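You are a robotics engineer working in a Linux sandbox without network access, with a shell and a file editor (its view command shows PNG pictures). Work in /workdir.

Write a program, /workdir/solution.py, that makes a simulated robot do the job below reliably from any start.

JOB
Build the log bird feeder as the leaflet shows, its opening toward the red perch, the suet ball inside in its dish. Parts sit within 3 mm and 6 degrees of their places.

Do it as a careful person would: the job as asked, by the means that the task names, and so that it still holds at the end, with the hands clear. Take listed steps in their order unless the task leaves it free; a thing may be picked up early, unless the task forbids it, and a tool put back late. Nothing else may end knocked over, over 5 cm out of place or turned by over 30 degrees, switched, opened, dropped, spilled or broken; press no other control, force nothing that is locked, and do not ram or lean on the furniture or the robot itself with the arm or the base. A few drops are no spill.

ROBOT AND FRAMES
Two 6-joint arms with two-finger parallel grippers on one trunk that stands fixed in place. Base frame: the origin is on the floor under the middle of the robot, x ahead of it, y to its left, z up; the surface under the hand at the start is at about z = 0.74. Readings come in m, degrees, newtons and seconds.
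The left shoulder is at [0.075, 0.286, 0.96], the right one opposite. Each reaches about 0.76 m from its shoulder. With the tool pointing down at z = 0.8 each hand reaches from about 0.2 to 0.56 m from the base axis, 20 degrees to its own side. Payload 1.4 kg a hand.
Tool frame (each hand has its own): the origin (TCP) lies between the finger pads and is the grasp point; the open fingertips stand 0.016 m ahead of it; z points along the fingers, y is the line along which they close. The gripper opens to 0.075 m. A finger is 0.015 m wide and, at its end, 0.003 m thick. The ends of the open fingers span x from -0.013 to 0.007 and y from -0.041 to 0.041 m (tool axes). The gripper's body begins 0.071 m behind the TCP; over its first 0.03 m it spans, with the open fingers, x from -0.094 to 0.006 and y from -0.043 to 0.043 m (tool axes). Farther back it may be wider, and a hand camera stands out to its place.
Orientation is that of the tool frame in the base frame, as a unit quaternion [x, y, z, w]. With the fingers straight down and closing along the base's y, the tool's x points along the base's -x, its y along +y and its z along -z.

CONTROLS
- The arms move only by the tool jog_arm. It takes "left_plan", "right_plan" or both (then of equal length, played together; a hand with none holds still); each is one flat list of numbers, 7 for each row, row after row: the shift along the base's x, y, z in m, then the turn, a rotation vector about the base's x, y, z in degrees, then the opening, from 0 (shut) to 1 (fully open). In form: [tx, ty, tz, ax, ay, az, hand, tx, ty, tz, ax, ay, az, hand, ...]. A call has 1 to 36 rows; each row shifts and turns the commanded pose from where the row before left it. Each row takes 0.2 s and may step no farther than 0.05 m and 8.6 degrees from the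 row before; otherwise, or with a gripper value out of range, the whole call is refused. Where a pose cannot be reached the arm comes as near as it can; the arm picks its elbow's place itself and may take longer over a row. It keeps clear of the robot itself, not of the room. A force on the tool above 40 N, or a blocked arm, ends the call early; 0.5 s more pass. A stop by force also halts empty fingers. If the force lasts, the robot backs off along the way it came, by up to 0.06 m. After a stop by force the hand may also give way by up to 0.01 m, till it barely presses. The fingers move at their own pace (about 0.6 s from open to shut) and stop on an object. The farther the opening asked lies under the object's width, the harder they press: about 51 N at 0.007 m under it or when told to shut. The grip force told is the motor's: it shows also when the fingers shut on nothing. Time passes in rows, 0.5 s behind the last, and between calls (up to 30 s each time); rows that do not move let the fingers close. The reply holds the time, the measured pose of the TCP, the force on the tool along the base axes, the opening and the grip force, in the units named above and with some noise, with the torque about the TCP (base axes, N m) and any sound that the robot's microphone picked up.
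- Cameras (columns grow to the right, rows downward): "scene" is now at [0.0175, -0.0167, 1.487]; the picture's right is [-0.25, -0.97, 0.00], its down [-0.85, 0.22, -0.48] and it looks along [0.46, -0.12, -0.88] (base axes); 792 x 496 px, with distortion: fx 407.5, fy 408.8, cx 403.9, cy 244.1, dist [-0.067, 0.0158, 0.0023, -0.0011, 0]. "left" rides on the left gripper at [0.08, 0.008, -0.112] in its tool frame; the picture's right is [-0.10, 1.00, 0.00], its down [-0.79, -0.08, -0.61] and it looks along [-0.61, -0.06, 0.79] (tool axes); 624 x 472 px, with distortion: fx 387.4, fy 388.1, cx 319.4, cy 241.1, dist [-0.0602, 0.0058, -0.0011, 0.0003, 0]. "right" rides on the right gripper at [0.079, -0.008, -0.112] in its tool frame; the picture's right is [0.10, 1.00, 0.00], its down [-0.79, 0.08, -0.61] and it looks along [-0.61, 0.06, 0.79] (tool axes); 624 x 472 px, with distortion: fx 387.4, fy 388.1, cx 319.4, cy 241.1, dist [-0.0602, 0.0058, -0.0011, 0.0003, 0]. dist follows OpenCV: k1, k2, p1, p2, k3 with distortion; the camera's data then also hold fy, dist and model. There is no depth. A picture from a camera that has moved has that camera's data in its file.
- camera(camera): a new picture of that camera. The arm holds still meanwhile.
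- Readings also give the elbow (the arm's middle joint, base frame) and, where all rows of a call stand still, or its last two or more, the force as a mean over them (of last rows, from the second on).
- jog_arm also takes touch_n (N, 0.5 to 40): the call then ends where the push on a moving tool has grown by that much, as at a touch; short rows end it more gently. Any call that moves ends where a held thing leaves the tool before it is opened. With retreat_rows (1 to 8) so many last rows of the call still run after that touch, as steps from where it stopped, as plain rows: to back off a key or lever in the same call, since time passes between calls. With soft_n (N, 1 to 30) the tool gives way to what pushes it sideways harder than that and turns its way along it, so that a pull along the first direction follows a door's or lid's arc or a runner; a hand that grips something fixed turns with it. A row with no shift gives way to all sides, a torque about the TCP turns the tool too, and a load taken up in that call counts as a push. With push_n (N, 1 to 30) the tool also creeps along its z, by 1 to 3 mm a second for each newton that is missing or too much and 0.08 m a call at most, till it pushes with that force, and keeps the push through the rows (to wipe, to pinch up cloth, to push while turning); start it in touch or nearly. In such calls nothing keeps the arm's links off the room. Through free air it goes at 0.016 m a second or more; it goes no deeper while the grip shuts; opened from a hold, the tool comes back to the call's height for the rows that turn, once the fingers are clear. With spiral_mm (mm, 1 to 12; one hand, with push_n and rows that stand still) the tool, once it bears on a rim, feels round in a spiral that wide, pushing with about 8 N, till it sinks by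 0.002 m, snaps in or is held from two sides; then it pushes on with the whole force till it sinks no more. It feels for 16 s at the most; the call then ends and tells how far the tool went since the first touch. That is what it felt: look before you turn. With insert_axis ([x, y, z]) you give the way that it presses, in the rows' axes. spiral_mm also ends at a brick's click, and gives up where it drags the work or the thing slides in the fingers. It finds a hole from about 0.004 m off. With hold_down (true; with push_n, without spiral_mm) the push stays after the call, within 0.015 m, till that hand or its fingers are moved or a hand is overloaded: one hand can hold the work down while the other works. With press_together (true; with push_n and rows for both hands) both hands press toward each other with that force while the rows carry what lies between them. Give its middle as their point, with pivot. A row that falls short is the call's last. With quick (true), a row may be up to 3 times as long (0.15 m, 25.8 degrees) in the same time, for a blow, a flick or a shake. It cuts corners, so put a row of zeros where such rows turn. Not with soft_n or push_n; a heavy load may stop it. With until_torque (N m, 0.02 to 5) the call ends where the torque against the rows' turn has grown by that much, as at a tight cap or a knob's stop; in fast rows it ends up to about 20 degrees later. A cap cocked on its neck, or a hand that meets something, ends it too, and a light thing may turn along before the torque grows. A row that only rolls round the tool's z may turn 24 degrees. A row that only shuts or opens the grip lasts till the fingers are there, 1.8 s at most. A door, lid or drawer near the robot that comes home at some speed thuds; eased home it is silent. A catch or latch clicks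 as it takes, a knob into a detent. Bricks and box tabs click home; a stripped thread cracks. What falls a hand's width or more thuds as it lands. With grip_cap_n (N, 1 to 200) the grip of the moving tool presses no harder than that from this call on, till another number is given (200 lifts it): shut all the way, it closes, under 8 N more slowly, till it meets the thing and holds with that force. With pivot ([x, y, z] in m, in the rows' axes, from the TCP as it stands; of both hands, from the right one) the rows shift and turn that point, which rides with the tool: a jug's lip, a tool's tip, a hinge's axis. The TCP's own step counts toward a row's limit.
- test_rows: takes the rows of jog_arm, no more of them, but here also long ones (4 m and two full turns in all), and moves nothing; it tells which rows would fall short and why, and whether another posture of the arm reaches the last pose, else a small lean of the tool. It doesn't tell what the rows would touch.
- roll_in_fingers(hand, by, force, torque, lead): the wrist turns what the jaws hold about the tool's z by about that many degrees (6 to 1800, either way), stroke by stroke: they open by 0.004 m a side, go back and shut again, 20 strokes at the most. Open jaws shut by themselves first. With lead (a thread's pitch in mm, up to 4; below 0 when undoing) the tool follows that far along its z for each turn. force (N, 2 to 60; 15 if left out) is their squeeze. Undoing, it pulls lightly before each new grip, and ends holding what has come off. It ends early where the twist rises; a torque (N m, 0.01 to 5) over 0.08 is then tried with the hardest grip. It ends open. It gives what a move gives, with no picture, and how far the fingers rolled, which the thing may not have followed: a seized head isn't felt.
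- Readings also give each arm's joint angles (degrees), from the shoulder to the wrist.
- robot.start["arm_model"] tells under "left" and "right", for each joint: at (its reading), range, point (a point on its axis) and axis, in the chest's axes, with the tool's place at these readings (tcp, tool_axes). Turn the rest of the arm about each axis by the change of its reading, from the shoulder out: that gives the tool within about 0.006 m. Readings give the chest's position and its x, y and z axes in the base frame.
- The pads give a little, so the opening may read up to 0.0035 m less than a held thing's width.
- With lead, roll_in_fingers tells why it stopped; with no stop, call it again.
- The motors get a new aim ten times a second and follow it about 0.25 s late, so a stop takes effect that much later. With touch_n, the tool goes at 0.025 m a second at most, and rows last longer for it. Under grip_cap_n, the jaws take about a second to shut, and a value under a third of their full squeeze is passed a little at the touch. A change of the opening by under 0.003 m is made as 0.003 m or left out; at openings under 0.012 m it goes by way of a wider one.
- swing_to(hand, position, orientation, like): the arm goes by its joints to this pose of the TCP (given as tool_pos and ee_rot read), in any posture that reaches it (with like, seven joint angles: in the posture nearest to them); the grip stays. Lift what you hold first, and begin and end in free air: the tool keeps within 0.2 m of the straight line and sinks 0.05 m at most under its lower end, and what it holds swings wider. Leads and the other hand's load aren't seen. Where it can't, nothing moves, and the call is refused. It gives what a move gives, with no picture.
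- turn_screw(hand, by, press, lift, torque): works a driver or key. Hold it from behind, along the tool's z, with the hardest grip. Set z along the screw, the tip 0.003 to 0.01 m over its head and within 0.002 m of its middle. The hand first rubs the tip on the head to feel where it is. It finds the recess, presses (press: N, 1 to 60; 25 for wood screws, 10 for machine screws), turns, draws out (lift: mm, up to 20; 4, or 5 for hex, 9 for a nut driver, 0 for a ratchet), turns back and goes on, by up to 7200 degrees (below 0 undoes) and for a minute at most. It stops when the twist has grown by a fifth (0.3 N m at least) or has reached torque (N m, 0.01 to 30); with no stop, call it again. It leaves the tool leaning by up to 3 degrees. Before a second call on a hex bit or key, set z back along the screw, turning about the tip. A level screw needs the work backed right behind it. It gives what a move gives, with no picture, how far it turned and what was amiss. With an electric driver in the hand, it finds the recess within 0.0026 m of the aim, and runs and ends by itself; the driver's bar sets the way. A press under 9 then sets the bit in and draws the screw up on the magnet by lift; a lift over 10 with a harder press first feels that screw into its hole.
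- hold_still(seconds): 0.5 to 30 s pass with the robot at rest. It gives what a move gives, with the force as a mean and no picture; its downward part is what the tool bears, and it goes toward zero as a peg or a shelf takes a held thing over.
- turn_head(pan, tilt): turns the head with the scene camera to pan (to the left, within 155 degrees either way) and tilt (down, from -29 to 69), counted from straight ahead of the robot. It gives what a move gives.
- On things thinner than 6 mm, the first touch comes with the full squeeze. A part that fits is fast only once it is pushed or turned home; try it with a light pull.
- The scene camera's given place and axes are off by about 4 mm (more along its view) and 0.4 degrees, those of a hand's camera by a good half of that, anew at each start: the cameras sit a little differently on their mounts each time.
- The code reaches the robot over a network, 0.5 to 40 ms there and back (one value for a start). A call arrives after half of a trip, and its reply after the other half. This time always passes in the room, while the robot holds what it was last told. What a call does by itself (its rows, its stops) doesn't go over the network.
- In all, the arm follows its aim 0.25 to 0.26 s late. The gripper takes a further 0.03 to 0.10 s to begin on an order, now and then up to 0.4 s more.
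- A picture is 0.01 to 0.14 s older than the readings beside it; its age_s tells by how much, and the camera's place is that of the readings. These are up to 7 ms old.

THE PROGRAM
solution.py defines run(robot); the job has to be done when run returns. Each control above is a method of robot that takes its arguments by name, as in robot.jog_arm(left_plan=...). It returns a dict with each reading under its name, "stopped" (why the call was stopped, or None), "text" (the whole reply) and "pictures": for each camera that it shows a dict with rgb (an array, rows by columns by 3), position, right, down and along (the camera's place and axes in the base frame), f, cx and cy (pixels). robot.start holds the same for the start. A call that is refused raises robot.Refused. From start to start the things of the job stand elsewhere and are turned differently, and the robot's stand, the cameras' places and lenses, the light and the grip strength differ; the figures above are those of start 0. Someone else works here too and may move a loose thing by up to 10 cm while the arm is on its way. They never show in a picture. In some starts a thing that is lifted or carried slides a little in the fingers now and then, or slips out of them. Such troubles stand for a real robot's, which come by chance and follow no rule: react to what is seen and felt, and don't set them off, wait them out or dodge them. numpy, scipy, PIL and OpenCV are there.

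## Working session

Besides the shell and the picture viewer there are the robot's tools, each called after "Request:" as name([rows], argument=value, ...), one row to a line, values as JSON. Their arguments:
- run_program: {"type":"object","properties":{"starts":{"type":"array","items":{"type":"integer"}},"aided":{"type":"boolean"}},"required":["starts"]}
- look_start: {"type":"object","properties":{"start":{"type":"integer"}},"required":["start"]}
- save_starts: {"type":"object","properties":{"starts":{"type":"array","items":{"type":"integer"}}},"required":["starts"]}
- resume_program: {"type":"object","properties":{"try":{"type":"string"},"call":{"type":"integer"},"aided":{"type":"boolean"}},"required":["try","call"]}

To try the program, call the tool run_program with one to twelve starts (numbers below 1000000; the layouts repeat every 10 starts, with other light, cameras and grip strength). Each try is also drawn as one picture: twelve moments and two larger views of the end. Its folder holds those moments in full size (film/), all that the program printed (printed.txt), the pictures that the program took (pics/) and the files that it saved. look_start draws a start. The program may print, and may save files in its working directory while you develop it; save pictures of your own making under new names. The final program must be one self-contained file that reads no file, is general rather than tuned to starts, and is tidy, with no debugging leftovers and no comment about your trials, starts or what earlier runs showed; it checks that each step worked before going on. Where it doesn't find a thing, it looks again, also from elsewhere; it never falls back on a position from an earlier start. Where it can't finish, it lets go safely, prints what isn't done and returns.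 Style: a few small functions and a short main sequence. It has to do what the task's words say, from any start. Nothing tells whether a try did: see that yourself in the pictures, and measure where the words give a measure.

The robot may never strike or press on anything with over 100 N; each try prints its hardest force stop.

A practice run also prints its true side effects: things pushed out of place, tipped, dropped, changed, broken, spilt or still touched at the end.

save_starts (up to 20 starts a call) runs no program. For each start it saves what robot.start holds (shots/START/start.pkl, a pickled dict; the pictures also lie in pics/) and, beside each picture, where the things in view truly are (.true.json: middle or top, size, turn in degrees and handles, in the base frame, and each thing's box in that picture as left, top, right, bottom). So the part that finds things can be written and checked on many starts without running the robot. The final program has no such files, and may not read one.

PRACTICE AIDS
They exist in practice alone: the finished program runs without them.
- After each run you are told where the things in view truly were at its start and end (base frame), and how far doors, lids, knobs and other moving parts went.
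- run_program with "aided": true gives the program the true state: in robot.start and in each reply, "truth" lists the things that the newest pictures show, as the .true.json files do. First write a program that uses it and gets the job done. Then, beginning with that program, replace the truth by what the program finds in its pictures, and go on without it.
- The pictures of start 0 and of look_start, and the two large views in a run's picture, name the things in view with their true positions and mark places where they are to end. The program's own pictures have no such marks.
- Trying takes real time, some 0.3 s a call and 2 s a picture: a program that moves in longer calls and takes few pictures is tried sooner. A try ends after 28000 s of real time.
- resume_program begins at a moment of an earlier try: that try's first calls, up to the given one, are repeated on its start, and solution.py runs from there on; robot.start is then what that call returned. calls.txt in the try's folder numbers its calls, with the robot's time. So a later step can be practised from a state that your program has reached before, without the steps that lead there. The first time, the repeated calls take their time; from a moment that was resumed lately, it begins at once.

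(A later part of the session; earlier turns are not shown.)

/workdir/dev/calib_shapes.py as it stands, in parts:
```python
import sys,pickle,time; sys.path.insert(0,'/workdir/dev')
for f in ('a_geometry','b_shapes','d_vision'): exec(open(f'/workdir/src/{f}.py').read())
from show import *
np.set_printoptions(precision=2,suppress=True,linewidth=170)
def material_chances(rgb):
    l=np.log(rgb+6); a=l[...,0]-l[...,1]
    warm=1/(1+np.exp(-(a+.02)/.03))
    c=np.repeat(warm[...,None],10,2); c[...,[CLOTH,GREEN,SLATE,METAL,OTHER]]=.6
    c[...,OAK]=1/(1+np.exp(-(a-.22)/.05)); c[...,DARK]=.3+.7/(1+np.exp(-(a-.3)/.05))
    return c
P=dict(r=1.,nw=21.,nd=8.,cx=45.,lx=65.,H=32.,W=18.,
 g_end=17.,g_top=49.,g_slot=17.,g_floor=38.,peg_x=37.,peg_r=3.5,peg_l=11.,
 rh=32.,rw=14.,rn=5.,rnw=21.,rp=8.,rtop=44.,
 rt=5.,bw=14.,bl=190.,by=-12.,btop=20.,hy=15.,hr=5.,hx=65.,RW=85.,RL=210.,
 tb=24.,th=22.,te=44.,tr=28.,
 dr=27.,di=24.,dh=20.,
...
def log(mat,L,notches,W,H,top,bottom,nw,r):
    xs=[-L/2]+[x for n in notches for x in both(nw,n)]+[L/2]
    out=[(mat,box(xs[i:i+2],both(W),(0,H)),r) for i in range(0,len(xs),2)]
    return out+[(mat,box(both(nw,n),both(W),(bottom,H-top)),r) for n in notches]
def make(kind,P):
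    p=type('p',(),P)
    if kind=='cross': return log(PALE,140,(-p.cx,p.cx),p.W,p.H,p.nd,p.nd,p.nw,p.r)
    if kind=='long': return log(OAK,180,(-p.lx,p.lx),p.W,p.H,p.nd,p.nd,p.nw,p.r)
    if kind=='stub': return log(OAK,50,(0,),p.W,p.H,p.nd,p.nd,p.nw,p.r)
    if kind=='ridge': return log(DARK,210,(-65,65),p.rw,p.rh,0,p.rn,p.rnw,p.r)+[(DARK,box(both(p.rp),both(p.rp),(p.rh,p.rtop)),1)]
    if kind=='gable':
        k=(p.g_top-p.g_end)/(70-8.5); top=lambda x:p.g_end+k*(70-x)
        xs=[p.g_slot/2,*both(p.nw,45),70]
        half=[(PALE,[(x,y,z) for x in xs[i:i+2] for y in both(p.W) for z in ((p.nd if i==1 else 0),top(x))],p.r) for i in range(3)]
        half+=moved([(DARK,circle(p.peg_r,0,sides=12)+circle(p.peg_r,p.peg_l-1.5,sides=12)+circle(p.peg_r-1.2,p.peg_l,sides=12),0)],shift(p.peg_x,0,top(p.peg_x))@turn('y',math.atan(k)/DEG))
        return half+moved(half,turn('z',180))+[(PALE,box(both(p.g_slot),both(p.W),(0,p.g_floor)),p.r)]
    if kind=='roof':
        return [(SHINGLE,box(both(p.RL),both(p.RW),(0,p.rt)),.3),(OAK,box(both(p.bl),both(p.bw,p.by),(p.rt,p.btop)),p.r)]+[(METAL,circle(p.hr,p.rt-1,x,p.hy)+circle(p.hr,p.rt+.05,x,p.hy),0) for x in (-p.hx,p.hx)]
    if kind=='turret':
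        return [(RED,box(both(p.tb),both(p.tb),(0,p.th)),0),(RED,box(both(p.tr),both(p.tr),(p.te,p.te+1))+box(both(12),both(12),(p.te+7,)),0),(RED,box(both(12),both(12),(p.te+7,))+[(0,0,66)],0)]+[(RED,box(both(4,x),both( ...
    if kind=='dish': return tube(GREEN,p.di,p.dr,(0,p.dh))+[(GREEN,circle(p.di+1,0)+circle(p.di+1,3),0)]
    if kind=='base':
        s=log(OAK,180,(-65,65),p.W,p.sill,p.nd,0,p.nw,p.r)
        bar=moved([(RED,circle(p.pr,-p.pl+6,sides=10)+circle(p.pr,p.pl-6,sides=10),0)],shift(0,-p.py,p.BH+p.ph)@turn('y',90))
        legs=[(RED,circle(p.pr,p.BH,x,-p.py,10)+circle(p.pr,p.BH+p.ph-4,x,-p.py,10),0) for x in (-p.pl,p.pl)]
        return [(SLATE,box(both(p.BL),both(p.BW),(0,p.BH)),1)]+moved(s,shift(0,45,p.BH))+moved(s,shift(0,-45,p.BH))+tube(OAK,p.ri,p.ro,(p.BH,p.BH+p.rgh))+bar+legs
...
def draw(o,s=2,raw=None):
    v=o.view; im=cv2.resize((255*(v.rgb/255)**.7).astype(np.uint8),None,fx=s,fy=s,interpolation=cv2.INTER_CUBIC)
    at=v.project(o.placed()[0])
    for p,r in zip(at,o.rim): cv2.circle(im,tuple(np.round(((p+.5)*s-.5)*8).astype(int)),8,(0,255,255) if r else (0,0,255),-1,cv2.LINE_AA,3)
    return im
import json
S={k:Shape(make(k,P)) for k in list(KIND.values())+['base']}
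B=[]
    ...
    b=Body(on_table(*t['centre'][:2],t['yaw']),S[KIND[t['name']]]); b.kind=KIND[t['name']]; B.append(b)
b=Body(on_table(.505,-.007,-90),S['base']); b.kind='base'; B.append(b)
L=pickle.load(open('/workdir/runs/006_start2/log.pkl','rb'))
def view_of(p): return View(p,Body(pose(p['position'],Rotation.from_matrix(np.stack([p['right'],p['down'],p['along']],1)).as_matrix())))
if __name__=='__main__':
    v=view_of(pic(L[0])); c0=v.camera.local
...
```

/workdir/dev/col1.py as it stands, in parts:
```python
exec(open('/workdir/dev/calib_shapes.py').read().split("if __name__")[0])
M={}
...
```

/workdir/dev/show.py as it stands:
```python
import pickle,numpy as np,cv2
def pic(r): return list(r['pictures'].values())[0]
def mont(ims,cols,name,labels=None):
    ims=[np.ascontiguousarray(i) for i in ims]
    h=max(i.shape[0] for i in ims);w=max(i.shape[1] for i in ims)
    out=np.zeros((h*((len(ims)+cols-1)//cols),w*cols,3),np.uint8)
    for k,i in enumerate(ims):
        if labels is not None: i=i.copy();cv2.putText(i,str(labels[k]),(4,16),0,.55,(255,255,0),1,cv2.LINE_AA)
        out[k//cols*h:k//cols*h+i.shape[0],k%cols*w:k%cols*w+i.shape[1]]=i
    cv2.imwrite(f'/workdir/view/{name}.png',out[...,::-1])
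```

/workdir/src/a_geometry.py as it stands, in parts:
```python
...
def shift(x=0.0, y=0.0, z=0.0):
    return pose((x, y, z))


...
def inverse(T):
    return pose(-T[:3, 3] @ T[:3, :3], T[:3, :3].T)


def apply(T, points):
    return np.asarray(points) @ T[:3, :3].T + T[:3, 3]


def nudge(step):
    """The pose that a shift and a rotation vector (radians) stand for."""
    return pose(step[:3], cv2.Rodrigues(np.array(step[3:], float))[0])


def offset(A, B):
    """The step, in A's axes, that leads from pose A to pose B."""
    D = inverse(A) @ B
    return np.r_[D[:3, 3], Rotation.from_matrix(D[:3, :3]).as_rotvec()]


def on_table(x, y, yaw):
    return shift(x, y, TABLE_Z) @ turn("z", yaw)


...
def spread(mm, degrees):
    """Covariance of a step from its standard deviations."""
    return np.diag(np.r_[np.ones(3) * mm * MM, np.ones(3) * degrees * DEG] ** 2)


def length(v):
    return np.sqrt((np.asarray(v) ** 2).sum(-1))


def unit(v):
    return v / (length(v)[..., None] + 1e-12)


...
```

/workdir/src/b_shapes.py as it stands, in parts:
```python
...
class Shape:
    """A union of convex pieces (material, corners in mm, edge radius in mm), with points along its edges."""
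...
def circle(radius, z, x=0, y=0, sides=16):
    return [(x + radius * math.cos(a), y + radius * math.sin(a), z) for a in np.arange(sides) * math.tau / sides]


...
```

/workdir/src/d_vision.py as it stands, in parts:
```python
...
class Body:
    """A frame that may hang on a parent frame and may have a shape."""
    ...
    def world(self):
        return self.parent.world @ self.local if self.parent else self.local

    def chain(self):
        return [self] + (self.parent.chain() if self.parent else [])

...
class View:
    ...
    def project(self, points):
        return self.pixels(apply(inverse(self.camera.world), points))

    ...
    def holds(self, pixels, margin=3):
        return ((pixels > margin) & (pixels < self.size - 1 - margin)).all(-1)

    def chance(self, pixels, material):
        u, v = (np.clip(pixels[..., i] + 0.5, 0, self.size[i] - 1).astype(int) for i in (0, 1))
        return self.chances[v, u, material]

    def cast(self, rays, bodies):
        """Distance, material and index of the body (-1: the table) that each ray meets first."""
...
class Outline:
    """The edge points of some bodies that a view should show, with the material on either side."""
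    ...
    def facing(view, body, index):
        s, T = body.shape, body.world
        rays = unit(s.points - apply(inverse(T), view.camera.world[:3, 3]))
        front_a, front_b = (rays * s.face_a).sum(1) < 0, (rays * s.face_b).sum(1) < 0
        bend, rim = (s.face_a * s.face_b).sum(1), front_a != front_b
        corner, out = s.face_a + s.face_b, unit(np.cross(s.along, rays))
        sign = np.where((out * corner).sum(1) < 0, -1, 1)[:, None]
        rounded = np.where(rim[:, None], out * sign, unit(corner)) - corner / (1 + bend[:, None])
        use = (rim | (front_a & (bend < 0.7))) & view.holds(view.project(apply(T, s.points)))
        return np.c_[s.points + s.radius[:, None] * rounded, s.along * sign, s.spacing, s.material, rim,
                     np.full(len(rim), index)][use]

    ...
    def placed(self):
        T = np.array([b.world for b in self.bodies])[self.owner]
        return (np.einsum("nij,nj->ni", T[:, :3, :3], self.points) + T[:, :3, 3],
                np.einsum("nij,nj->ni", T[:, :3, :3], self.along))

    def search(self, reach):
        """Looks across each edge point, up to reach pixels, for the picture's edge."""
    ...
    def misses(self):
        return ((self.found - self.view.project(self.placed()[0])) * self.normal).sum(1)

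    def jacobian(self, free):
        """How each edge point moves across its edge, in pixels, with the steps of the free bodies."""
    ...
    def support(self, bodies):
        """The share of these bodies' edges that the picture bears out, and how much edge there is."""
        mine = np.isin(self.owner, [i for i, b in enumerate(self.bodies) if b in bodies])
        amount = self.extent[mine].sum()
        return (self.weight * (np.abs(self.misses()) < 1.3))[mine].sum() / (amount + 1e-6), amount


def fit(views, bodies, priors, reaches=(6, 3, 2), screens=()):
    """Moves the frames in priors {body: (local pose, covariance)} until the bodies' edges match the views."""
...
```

View /workdir/view/a.png

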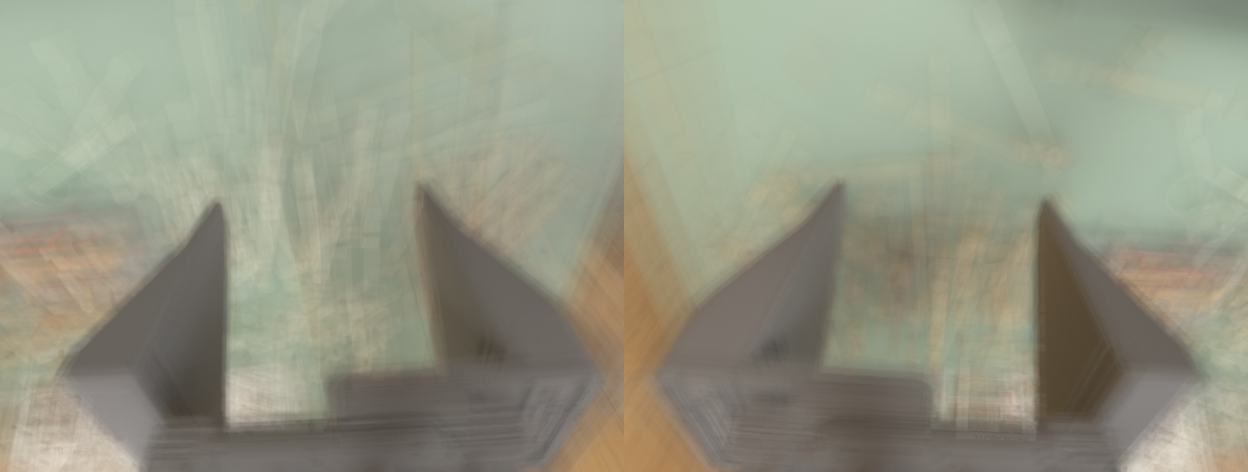

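```bash
cd /workdir; cat > src/c_colour.py <<'E'
# ---------------------------------------------------------------- colours

# Brightness, red against green and green against blue, as logarithms and relative to the cloth:
# material, weight, mean, standard deviations, correlations.
COLOURS = [
    (CLOTH, 3, (-0.1, 0, 0), (0.45, 0.05, 0.06), (0, 0, 0)),
    (PALE, 1, (0.4, 0.24, 0.06), (0.4, 0.05, 0.1), (0, -0.5, 0)),
    (OAK, 1, (-0.15, 0.48, 0.32), (0.45, 0.07, 0.13), (0, 0, 0.4)),
    (DARK, 1, (-0.85, 0.63, 0.22), (0.45, 0.09, 0.13), (-0.3, -0.3, 0.5)),
    (SHINGLE, 1, (-0.15, 0.37, 0.04), (0.35, 0.05, 0.08), (0, 0, 0.3)),
    (RED, 1, (-0.5, 1.1, 0.03), (0.4, 0.18, 0.12), (0, 0, 0)),
    (GREEN, 1, (-0.6, -0.36, 0.2), (0.5, 0.1, 0.1), (0, 0, 0)),
    (SLATE, 1, (-0.3, 0.17, -0.17), (0.4, 0.05, 0.07), (0, 0, 0.5)),
    (METAL, 1, (-0.9, 0.17, -0.1), (0.45, 0.09, 0.11), (0, 0, 0.4)),
    (OTHER, 1, (0, 0.2, 0), (1, 0.4, 0.4), (0, 0, 0)),
]


def colour_features(rgb):
    features = np.log(rgb + 6) @ np.array([[1 / 3, 1, 0], [1 / 3, -1, 1], [1 / 3, 0, -1]], np.float32)
    some = features[::4, ::4].reshape(-1, 3)
    cloth = some[(np.abs(some[:, 2] - some[:, 1] - 0.37) < 0.15) & (some[:, 1] < 0)]
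    return features - (np.median(cloth, 0) if len(cloth) > 200 else np.float32([4.6, -0.13, 0.21]))


def material_chances(rgb):
    features = colour_features(rgb)
    chances = np.full((OTHER + 1, *rgb.shape[:2]), 1e-9, np.float32)
    for material, weight, mean, deviation, (ab, ac, bc) in COLOURS:
        root = np.linalg.cholesky(np.array([[1, ab, ac], [ab, 1, bc], [ac, bc, 1]]) * np.outer(deviation, deviation))
        whiten = np.linalg.inv(root)
        squares = cv2.transform(cv2.transform(features, np.c_[whiten, -whiten @ mean]) ** 2, np.ones((1, 3)))
        chances[material] += np.float32(weight / np.linalg.det(root)) / np.square(np.square(1 + squares / 5))
    return (chances / chances.sum(0)).transpose(1, 2, 0)
E
cat >> src/d_vision.py <<'E'


def align_roughly(view, bodies, mover, covariance, screens=()):
    """Searches widely for the step of one frame that lays the bodies' surfaces on pixels of their materials."""
    dice = np.random.default_rng(0)
    grid = np.mgrid[-60:view.size[0] + 60:7, -60:view.size[1]:7].reshape(2, -1).T.astype(float)
    rays = view.rays(grid)
    distance, material, owner = view.cast(rays, bodies)
    layout = material.reshape(len(np.unique(grid[:, 0])), -1).astype(np.uint8)
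    close = cv2.morphologyEx(layout, cv2.MORPH_GRADIENT, np.ones((7, 7))).ravel() > 0
    hidden = view.cast(rays, screens)[0] < distance
    use = dice.permutation(np.flatnonzero(close & (distance < 1)))[:500]
    if len(use) < 20:
        return
    depth = np.where(owner < 0, 9, distance).reshape(layout.shape).astype(np.float32)
    depth = np.where(owner < 0, cv2.erode(depth, np.ones((9, 9))).ravel(), distance)
    points = view.camera.world[:3, 3] + rays[use] * depth[use, None]
    T, sign = mover.world, -1 if mover in view.camera.chain() else 1
    at = view.project(points)
    flow = np.array([view.project(apply(T @ nudge(sign * e) @ inverse(T), points)) - at for e in np.eye(6) * 1e-4])
    hidden = cv2.dilate(hidden.reshape(layout.shape).astype(np.uint8), np.ones((2, 2))) > 0
    root = np.linalg.cholesky(covariance)
    best, cloud = np.zeros((1, 6)), np.eye(6) * 1.3 ** 2
    for count in (2500, 900, 600, 500, 400, 400):
        tries = np.vstack([best, best[dice.integers(len(best), size=count)]
                           + dice.multivariate_normal(np.zeros(6), cloud, count)])
        pixels = (at + np.tensordot(tries @ root.T, flow, 1) / 1e-4).astype(np.float32)
        u, v = (np.clip((pixels[..., i] + 63.5) / 7, 0, layout.shape[i] - 1).astype(int) for i in (0, 1))
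        gain = np.where(view.holds(pixels) & ~hidden[u, v], np.log(0.1 + view.chance(pixels, material[use])), -0.6)
        best = tries[np.argsort((tries ** 2).sum(1) * 1.5 - gain.sum(1))[:25]]
        cloud = np.cov(best.T) * 0.5 + np.eye(6) * 1e-4
    mover.local = mover.local @ nudge(root @ best[0])
E
python3 - <<'E'
s=open('/workdir/dev/calib_shapes.py').read()
a=s.index('def material_chances'); b=s.index('P=dict')
s=s[:a]+s[b:]
s=s.replace("'b_shapes',","'b_shapes','c_colour',").replace("P=dict(","P=dict(fx=6.,ftip=-2.5,fx1=-28.,fx2=-56.,fi0=0.,fi=2.5,fo0=2.6,fo1=6.,fo2=16.,fo2b=21.,fo3=24.,fo3b=24.,fz1=-13.,fz2=-48.,ball=19.,\n ")
s=s.replace("    if kind=='base':","""    if kind=='ball': return [(PALE,[c for a in np.arange(-84,90,14)*DEG for c in circle(p.ball*math.cos(a),p.ball*(1+math.sin(a)),sides=24)],0)]
    if kind in('finger','fingerb'):
        k='b' if kind=='fingerb' else ''
        cuts=[box((x,p.fx),(p.fi0+(p.fi-p.fi0)*(16-z)/79,o),(z,)) for z,x,o in ((16,p.ftip,p.fo0),(p.fz1,p.fx1,p.fo1),(p.fz2,p.fx2,P['fo2'+k]),(-63,-72,P['fo3'+k]))]
        return [(METAL,a+b,0) for a,b in zip(cuts,cuts[1:])]
    if kind=='palm': return [(METAL,box((-90,8),(-70,70),(-110,-60)),0)]
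    if kind=='base':""")
s=s.replace("+['base']}","+['base','ball','finger','fingerb','palm']}").replace(".505,-.007",".5063,-.0002")
s=s.replace("if __name__","""MOUNT={'left':nudge(np.r_[np.array([79.45,7.85,-111.88])*MM,np.array([-28.44,-31.35,91.77])*DEG]),'right':nudge(np.r_[np.array([80.54,-8.78,-111.35])*MM,np.array([-30.57,-27.72,81.09])*DEG])}
def hand_view(p,h,opening=.075,mount=None):
    v=view_of(p); hand=Body(v.camera.local@inverse(MOUNT[h])); v.camera.local=MOUNT[h] if mount is None else mount; v.camera.parent=hand; v.hand=hand; v.read=hand.local; v.h=h
    v.fingers=[]
    for s in (1,-1):
        k='fingerb' if s==SIDE[h] else 'finger'; b=Body(np.diag([1.,s,1,1])@shift(y=opening/2),S[k],hand); b.kind=k; v.fingers.append(b)
    v.palm=Body(np.eye(4),S['palm'],hand)
    return v
U=np.array([1e3,1e3,1e3,1/DEG,1/DEG,1/DEG])
from scipy.spatial import cKDTree
def calibrate(items,priors,keys,reach,sig=2.):
    \"\"\"items: (view,bodies,screens)\"\"\"
    free=list(priors); n=6*len(free); col={b:6*i for i,b in enumerate(free)}
    kinds={b.kind for _,bs,_ in items for b in bs}; D={}
    key=lambda s:np.c_[s.points,(s.face_a+s.face_b)*.003]
    for k in kinds:
        s0=S[k]; D[k]=np.zeros((len(s0.points),3,len(keys))); m0=repr(make(k,P))
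        for j,name in enumerate(keys):
            m=make(k,{**P,name:P[name]+.02})
            if repr(m)==m0: continue
            if name=='r': 
                c=s0.face_a+s0.face_b; D[k][:,:,j]=(unit(c)*.8-c/(1+(s0.face_a*s0.face_b).sum(1))[:,None])*MM*(abs(s0.radius-P['r']*MM)<1e-9)[:,None]; continue
            s1=Shape(m); dd,i=cKDTree(key(s1)).query(key(s0)); d=s1.points[i]-s0.points; d-=s0.along*(d*s0.along).sum(1)[:,None]; d[length(d)>.2*MM]=0
            D[k][:,:,j]=d/.02
    H=np.zeros((n+len(keys),)*2); g=np.zeros(len(H)); res=[]; outs=[]
    for v,bs,sc in items:
        o=Outline(v,bs,sc); o.search(reach); outs.append(o); miss=o.misses(); pts=o.placed()[0]; at=v.project(pts)
        fr=[b for b in free if b in v.camera.chain() or any(b in x.chain() for x in bs)]
        J=np.zeros((len(miss),len(H))); Jf=o.jacobian(fr)
        for i,b in enumerate(fr): J[:,col[b]:col[b]+6]=Jf[:,6*i:6*i+6]
        pull=np.stack([((v.project(pts+e)-at)*o.normal).sum(1) for e in np.eye(3)*1e-5],1)/1e-5
        for i,b in enumerate(bs):
            m=o.owner==i
            if m.any(): J[m,n:]=np.einsum('ni,nij->nj',pull[m]@b.world[:3,:3],D[b.kind][cKDTree(np.c_[S[b.kind].points,abs(S[b.kind].along)*.003]).query(np.c_[o.points[m],abs(o.along[m])*.003])[1]])
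        w=o.weight/.49/(1+(miss/(reach/3))**2); H+=(J.T*w)@J; g+=(J.T*w)@miss; res.append(np.sqrt((w*miss**2).sum()/w.sum()))
    for b in free:
        K=np.linalg.inv(priors[b][1]); c=col[b]; H[c:c+6,c:c+6]+=K; g[c:c+6]-=K@offset(priors[b][0],b.local)
    H[n:,n:]+=np.eye(len(keys))/sig**2
    x=np.linalg.solve(H,g); sd=np.sqrt(np.diag(np.linalg.inv(H)))[n:]
    for b in free: b.local=b.local@nudge(x[col[b]:col[b]+6])
    for name,d in zip(keys,x[n:]): P[name]+=d
    for k in kinds: S[k].__dict__.update(Shape(make(k,P)).__dict__)
    return outs,np.array(res),' '.join(f'{k}={P[k]:.2f}({s:.2f})' for k,s in zip(keys,sd))
if __name__""")
open('/workdir/dev/calib_shapes.py','w').write(s)
s=open('/workdir/src/d_vision.py').read()
s=s.replace("s.along * sign, s.spacing","s.along * sign * np.linalg.det(T), s.spacing")
open('/workdir/src/d_vision.py','w').write(s)
E
cat > dev/fing.py <<'E'
exec(open('/workdir/dev/calib_shapes.py').read().split("if __name__")[0])
items=[];pri={}
for s in range(20):
    d=pickle.load(open(f'/workdir/shots/{s}/start.pkl','rb'))
    for h in SIDE:
        v=hand_view(d['pictures'][h],h); v.chances=v.chances.astype(np.float16); v.chances[...,METAL]+=v.chances[...,SLATE]
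        pr={v.camera:(MOUNT[h],spread(1.5,.25))}
        fit([v],v.fingers,pr,(20,10,5),[v.palm]); items.append((v,v.fingers,[v.palm])); pri.update(pr)
for r in (5,4,3,3,2):
    outs,res,txt=calibrate(items,pri,[k for k in P if k[0]=='f'],r); 
print(res,txt)
X=np.array([offset(MOUNT[v.h],v.camera.local)*U for v,_,_ in items]); print(X[::2].mean(0),X[1::2].mean(0),X.std(0)); print(X[4:6])
pickle.dump((P,[v.camera.local for v,_,_ in items]),open('/workdir/dev/fing.pkl','wb'))
mont([draw(o,1.5)[200:] for o in outs[:2]],2,'a')
E
time python3 dev/fing.py
```

```text
[0.25 0.3  0.3  0.32 0.3  0.29 0.26 0.31 0.27 0.28 0.28 0.27 0.28 0.34 0.3  0.27 0.29 0.29 0.3  0.28 0.3  0.27 0.28 0.29 0.37 0.28 0.33 0.29 0.29 0.34 0.26 0.36 0.35
 0.3  0.31 0.28 0.28 0.26 0.29 0.26] fx=7.23(0.31) ftip=-6.65(0.32) fx1=-32.75(0.36) fx2=-57.87(0.83) fi0=0.51(0.05) fi=3.18(0.14) fo0=1.97(0.14) fo1=7.24(0.13) fo2=22.46(0.18) fo2b=22.44(0.18) fo3=27.60(0.21) fo3b=23.77(0.20) fz1=-13.40(0.21) fz2=-49.80(0.22)
[-0.23  0.29 -1.56  0.06  0.11  0.03] [ 1.16  1.87 -1.03 -0.01  0.01 -0.02] [1.37 1.39 2.92 0.08 0.12 0.11]
[[-1.99  1.17  1.89  0.    0.07  0.13]
 [ 1.6   0.09 -0.7  -0.01 -0.01 -0.08]]
real	0m5.285s
user	0m6.228s
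sys	0m0.439s
```

View /workdir/view/a.png

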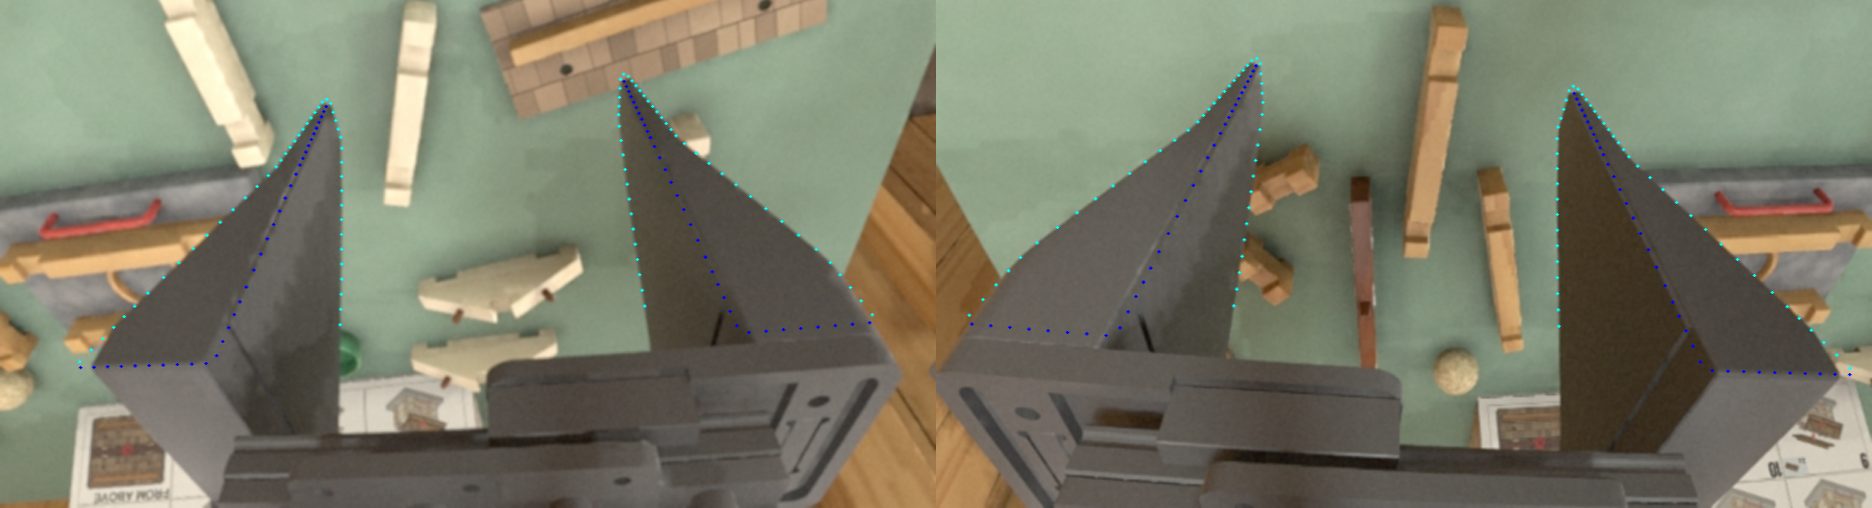

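```bash
cd /workdir; python3 - <<'E'
s=open('/workdir/dev/fing.py').read()
s=s.replace("for r in (5,4","""L7=pickle.load(open('/workdir/runs/007_start2/log.pkl','rb'))
for i,r in enumerate(L7[:8]):
    h=('left','right')[i%2]; v0=items[4+i%2][0]; v=hand_view(pic(r),h,r['name']*.075); v.camera=v0.camera
    for b in v.fingers+[v.palm]: b.parent=v0.hand
    v.chances[...,METAL]+=v.chances[...,SLATE]; items.append((v,v.fingers,[v.palm]))
for r in (8,6,5,4""").replace("spread(1.5,.25)","spread([1.5,1.5,3],.25)")
open('/workdir/dev/fing.py','w').write(s)
E
python3 dev/fing.py; cat > dev/dims.py <<'E'
exec(open('/workdir/dev/calib_shapes.py').read().split("if __name__")[0])
P0,mounts=pickle.load(open('/workdir/dev/fing.pkl','rb')); P.update({k:v for k,v in P0.items() if k[0]=='f'})
for k in S: S[k].__dict__.update(Shape(make(k,P)).__dict__)
b=Body(on_table(.655,-.035,0),S['ball']); b.kind='ball'; B.append(b)
v=view_of(pic(L[0])); pri={v.camera:(v.camera.local,spread(4,.4))}
fit([v],B[:-1],pri,(6,4,2)); align_roughly(v,[b],b,spread([20,20,.01],.01)); fit([v],[b],{b:(b.local,spread([20,20,.01],.01))}); print(b.local[:3,3])
items=[(v,B,[])]
for b in B: pri[b]=(b.local,spread([.4,.4,.02],[.02,.02,.3]) if b.kind not in('base','ball') else spread([2,2,.02],[.02,.02,1]))
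for i,r in enumerate(L[1:],1):
    h=list(r['pictures'])[0]; t=time.time(); v=hand_view(pic(r),h,mount=mounts[4+(h=='right')]); sc=v.fingers+[v.palm]; t1=time.time()
    C=spread(6,3); align_roughly(v,B,v.hand,C,sc); x0=offset(v.read,v.hand.local)*U; t2=time.time()
    pr={v.hand:(v.read,C)}; o,_=fit([v],B,pr,(12,6,3),sc)
    print(i,h,x0.round(1),offset(v.read,v.hand.local)*U,np.array(o[0].support(B)),'%.2f %.2f %.2f'%(t1-t,t2-t1,time.time()-t2))
    if o[0].support(B)[0]>.2: items.append((v,B,sc)); pri.update(pr)
for r in (10,8,6,5,4,3,3,2,2):
    outs,res,txt=calibrate(items,pri,[k for k in P if k[0]!='f'],r)
print(res,txt)
pickle.dump(P,open('/workdir/dev/dims.pkl','wb'))
pickle.dump([draw(o,2) for o in outs],open('/tmp/ov.pkl','wb'))
pickle.dump(([(b.kind,b.local) for b in B],[(v.rgb.astype(np.uint8),v.camera.world) for v,_,_ in items]),open('/tmp/cams.pkl','wb'))
E
time python3 dev/dims.py
```

```text
[0.29 0.29 0.31 0.28 0.32 0.31 0.24 0.33 0.26 0.28 0.27 0.25 0.27 0.31 0.33 0.27 0.3  0.29 0.32 0.28 0.26 0.26 0.29 0.27 0.46 0.29 0.32 0.28 0.32 0.33 0.28 0.36 0.34
 0.32 0.31 0.3  0.3  0.3  0.29 0.25 0.32 0.31 0.41 0.46 0.89 0.86 1.22 1.31] fx=8.50(0.28) ftip=-5.92(0.33) fx1=-31.45(0.34) fx2=-56.91(0.66) fi0=0.43(0.03) fi=2.68(0.07) fo0=1.58(0.07) fo1=6.95(0.07) fo2=22.38(0.10) fo2b=22.20(0.08) fo3=26.08(0.11) fo3b=22.91(0.09) fz1=-13.84(0.16) fz2=-50.62(0.15)
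[-0.82 -0.27 -1.16  0.08  0.17  0.03] [ 1.42  0.87 -1.11  0.03 -0.02 -0.05] [1.73 1.29 2.88 0.08 0.16 0.11]
[[-2.93  0.41  1.79 -0.01  0.36 -0.01]
 [ 2.09 -0.6  -0.81  0.01 -0.15 -0.05]]
[ 0.69 -0.03  0.74]
1 left [-0.6 -1.1 -1.4 -2.   2.3 -1.5] [-1.77 -1.31 -1.1  -1.67  3.25 -1.82] [  0.76 151.82] 0.01 0.13 0.06
2 left [-3.   4.1  5.7 -2.   2.4 -0.2] [-3.44  4.    6.59 -2.79  2.25  0.1 ] [  0.56 366.75] 0.01 0.13 0.08
3 left [ 5.6  4.6  1.2  1.7 -1.1 -2.6] [ 1.64  4.07 -0.38  2.17  3.39 -1.71] [ 0.74 96.44] 0.01 0.13 0.07
4 left [ 4.7  1.7  6.7  2.7  1.7 -3. ] [ 3.09  0.83  4.4   2.65  2.59 -2.8 ] [  0.56 315.61] 0.01 0.13 0.17
5 left [ 1.5  4.2  1.9 -0.2  3.6 -1.5] [ 0.54  3.5   3.36 -0.09  4.17 -1.4 ] [  0.48 314.31] 0.01 0.13 0.12
6 left [-3.1  3.7  1.5 -0.9  3.5 -1.9] [-3.22  4.67  2.1  -0.33  3.65 -1.58] [  0.52 363.6 ] 0.04 0.14 0.07
7 left [ 5.8  0.5  1.4  0.4  3.5 -2.9] [ 5.23  3.07  3.06  2.57  2.97 -2.78] [  0.43 510.1 ] 0.01 0.13 0.16
8 left [ 3.7  1.2 -1.7  2.6  0.8 -4. ] [ 4.41  1.   -1.24  2.83  0.25 -4.3 ] [  0.41 403.41] 0.01 0.14 0.16
9 left [ 2.3  0.9  3.5 -1.6  4.  -1.5] [ 1.52  2.02  4.51 -0.79  3.81 -1.42] [  0.41 482.05] 0.01 0.14 0.06
10 left [5.5 3.5 8.  0.5 2.7 0.8] [ 4.72  2.61  9.82 -1.04  3.66  0.04] [  0.42 405.54] 0.01 0.14 0.06
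11 left [11.1 -2.5  4.2  3.4 -0.2 -1.9] [ 8.52 -3.22  4.14  3.77  0.8  -1.81] [  0.5  347.99] 0.01 0.14 0.08
12 left [ 4.8 -2.1 -0.2  2.7  0.5 -3.5] [ 3.16 -1.94  1.99  3.24  0.56 -3.44] [  0.48 437.77] 0.01 0.15 0.17
13 left [ 4.4  3.3  5.3  1.8  3.9 -1.9] [ 4.45  2.16  5.96  1.24  3.48 -2.24] [  0.38 471.27] 0.01 0.14 0.06
14 left [ 5.4 -3.3  7.   2.   3.1 -2.4] [ 4.75 -5.33  6.97  1.68  3.3  -2.71] [  0.54 328.32] 0.01 0.14 0.05
15 left [ 4.4  2.3  2.9 -2.9  1.3  0.3] [ 3.02  1.42  3.81 -3.36  2.37  0.11] [  0.36 362.78] 0.01 0.13 0.04
16 left [ 4.  -1.5  3.5 -0.4  4.2 -1. ] [ 3.14 -0.03  4.93  0.13  4.58 -0.93] [  0.37 298.94] 0.01 0.14 0.04
17 left [ 7.8  2.4  8.2 -3.3  0.3 -1.8] [ 6.37  6.29 11.52  1.31  3.31 -1.04] [  0.33 193.74] 0.01 0.14 0.04
18 left [-1.  10.9 10.4 -1.7  3.7 -0.2] [ 0.2  12.2  10.61 -1.13  3.28 -0.37] [  0.48 555.32] 0.01 0.15 0.09
19 left [-1.  13.3 10.3 -0.2  6.2  0.6] [-1.38 14.95 15.31 -0.88  4.75  0.85] [  0.26 557.36] 0.01 0.15 0.10
20 left [ 8.3 10.3  6.4  1.5  3.7 -1.8] [ 9.64 10.2   6.04  1.61  3.57 -1.77] [  0.51 627.07] 0.01 0.15 0.11
21 left [12.1  4.8 -2.7  3.3  1.1 -3.9] [13.09  3.95 -0.61  3.2   0.38 -3.99] [  0.47 589.08] 0.01 0.15 0.14
22 left [10.7 11.7  8.6  1.7  3.7 -1.9] [12.1  10.59  8.86  1.75  3.26 -2.03] [  0.39 456.52] 0.01 0.15 0.13
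23 right [ 8.7 -8.   6.2 -1.   3.4 -1.6] [ 8.8  -8.94  7.5  -1.47  3.94 -1.35] [  0.4  588.38] 0.01 0.15 0.12
24 right [ 9.9 -4.1  3.  -3.4  0.2  0.6] [11.39 -3.    1.19 -3.21  0.9   0.79] [  0.31 585.94] 0.01 0.15 0.14
25 right [ 3.6 -2.1  8.1  0.4  3.1 -1.6] [ 3.4  -1.96  8.12 -0.03  3.8  -2.39] [  0.44 319.7 ] 0.01 0.15 0.06
26 right [ 0.3  0.9  3.9 -2.1  1.5 -1.9] [ 1.33 -1.49  2.87 -4.18  1.84 -2.5 ] [  0.46 369.83] 0.01 0.15 0.07
27 right [-4.8  2.  -2.2 -1.9 -0.   1.1] [-4.08  0.04  0.08 -2.02 -0.79  0.54] [  0.26 552.27] 0.01 0.14 0.19
28 right [-2.3 -5.8  1.6  3.4  1.4 -3.1] [-3.09 -4.35  1.66  2.74  0.62 -3.22] [  0.29 485.38] 0.01 0.16 0.06
29 right [-0.8  1.2  4.9 -1.9  2.  -0.1] [ 1.2   1.02  3.93 -2.5   2.3  -0.01] [  0.35 586.32] 0.01 0.15 0.16
30 right [ 6.5 -4.1  8.  -0.6  5.4 -1. ] [ 6.26 -4.15  8.2  -0.67  6.42 -1.77] [  0.52 145.86] 0.01 0.14 0.03
31 right [ -4.9 -12.    2.6   1.8   3.6  -0.3] [ -3.94 -12.46   0.46   1.55   3.67  -1.34] [  0.53 144.19] 0.01 0.15 0.08
32 right [15.5 -5.7  0.8 -1.6  1.6 -2.5] [14.99 -8.3   2.05 -3.63  3.   -1.29] [  0.54 139.38] 0.01 0.15 0.04
33 right [11.8 -8.  -0.1 -1.3  4.6 -1.1] [ 12.13 -10.45   2.66  -1.66   3.99  -1.39] [  0.45 314.52] 0.01 0.15 0.14
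34 right [ 5.8  1.4  2.   1.   6.1 -2.4] [ 6.83  0.23  1.33  0.75  4.91 -2.75] [  0.5  172.87] 0.01 0.13 0.03
[0.33 0.24 0.37 0.27 0.37 0.36 0.37 0.33 0.4  0.31 0.32 0.31 0.31 0.3  0.39 0.44 0.29 0.38 0.4  0.37 0.35 0.31 0.37 0.41 0.42 0.45 0.43 0.45 0.42 0.45 0.54 0.33 0.28
 0.44 0.31] ball=17.29(0.20) r=1.70(0.05) nw=19.60(0.07) nd=6.86(0.03) cx=45.06(0.04) lx=65.05(0.07) H=31.65(0.05) W=18.11(0.05) g_end=17.78(0.07) g_top=49.22(0.07) g_slot=15.11(0.20) g_floor=39.97(0.14) peg_x=35.70(0.03) peg_r=3.43(0.02) peg_l=11.47(0.07) rh=29.58(0.08) rw=13.76(0.08) rn=6.38(0.13) rnw=20.21(0.42) rp=7.58(0.14) rtop=43.85(0.18) rt=5.12(0.08) bw=12.37(0.10) bl=190.12(0.27) by=-13.29(0.07) btop=19.42(0.10) hy=14.83(0.18) hr=4.28(0.12) hx=65.23(0.19) RW=82.95(0.13) RL=210.73(0.27) tb=23.31(0.08) th=19.27(0.19) te=42.53(0.12) tr=30.05(0.33) dr=24.74(0.11) di=23.33(0.17) dh=20.39(0.12) BL=218.79(0.13) BW=168.90(0.09) BH=21.23(0.06) sill=25.52(0.05) ri=28.86(0.04) ro=33.24(0.04) rgh=6.75(0.06) py=74.96(0.03) ph=20.79(0.06) pl=40.19(0.07) pr=2.94(0.02)
real	0m36.511s
user	0m57.552s
sys	0m0.873s
```

```bash
cd /workdir; cat > dev/rect.py <<'E'
exec(open('/workdir/dev/calib_shapes.py').read().split("if __name__")[0])
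BB,V=pickle.load(open('/tmp/cams.pkl','rb'))
def rect(i,b,plane,off,xr,yr,s=8,gam=.7):
    v=view_of(pic(L[i])); v.camera.local=V[i][1]; T=BB[b][1]
    e=apply(inverse(T),V[i][1][:3,3])
    X,Y=np.meshgrid(np.arange(xr[0],xr[1],1/s),np.arange(yr[1],yr[0],-1/s))
    p=np.stack({'y':[X,X*0+off*np.sign(e[1]),Y],'z':[X,Y,X*0+off],'x':[X*0+off*np.sign(e[0]),X,Y]}[plane],-1)*MM
    im=cv2.remap(pic(L[i])['rgb'],v.project(apply(T,p)).astype(np.float32),None,cv2.INTER_CUBIC)
    im=(255*(im/255)**gam).astype(np.uint8)
    for x in range(xr[0],xr[1]):
        for y in range(yr[0]+1,yr[1]):
            if x%5==0 and y%5==0: cv2.circle(im,((x-xr[0])*s,(yr[1]-y)*s),1 if x%10 or y%10 else 2,(0,0,255),-1)
        if x%10==0: cv2.putText(im,str(x),((x-xr[0])*s-10,12),0,.45,(255,255,0))
    for y in range(yr[0]+1,yr[1]):
        if y%10==0: cv2.putText(im,str(y),(0,(yr[1]-y)*s+4),0,.45,(255,255,0))
    return im
if __name__=='__main__':
    print([(i,k,T[:2,3]) for i,(k,T) in enumerate(BB)])
    mont([rect(8,1,'y',9,(-5,75),(-5,55),10),rect(10,10,'y',9,(-15,75),(-5,55),10),rect(27,11,'y',7,(-10,80),(-5,50),10),rect(10,10,'y',0,(-15,75),(-5,55),10),np.hstack([rect(30,14,'y',12,(-20,20),(-5,68),8),rect(17,15,'z',20,(-33,33),(-35,38),8)]),rect(15,12,'z',5,(0,110),(-48,48),6)],2,'a')
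E
python3 dev/rect.py
```

```text
[(0, 'cross', array([ 0.36, -0.06])), (1, 'cross', array([0.45, 0.16])), (2, 'cross', array([0.4 , 0.55])), (3, 'cross', array([0.27, 0.23])), (4, 'long', array([ 0.54, -0.15])), (5, 'long', array([ 0.53, -0.19])), (6, 'long', array([ 0.47, -0.54])), (7, 'stub', array([ 0.25, -0.25])), (8, 'stub', array([ 0.26, -0.1 ])), (9, 'gable', array([0.59, 0.3 ])), (10, 'gable', array([0.5 , 0.31])), (11, 'ridge', array([ 0.54, -0.25])), (12, 'roof', array([0.51, 0.43])), (13, 'roof', array([ 0.46, -0.43])), (14, 'turret', array([ 0.71, -0.27])), (15, 'dish', array([0.62, 0.17])), (16, 'base', array([ 0.51, -0.  ])), (17, 'ball', array([ 0.69, -0.03]))]
```

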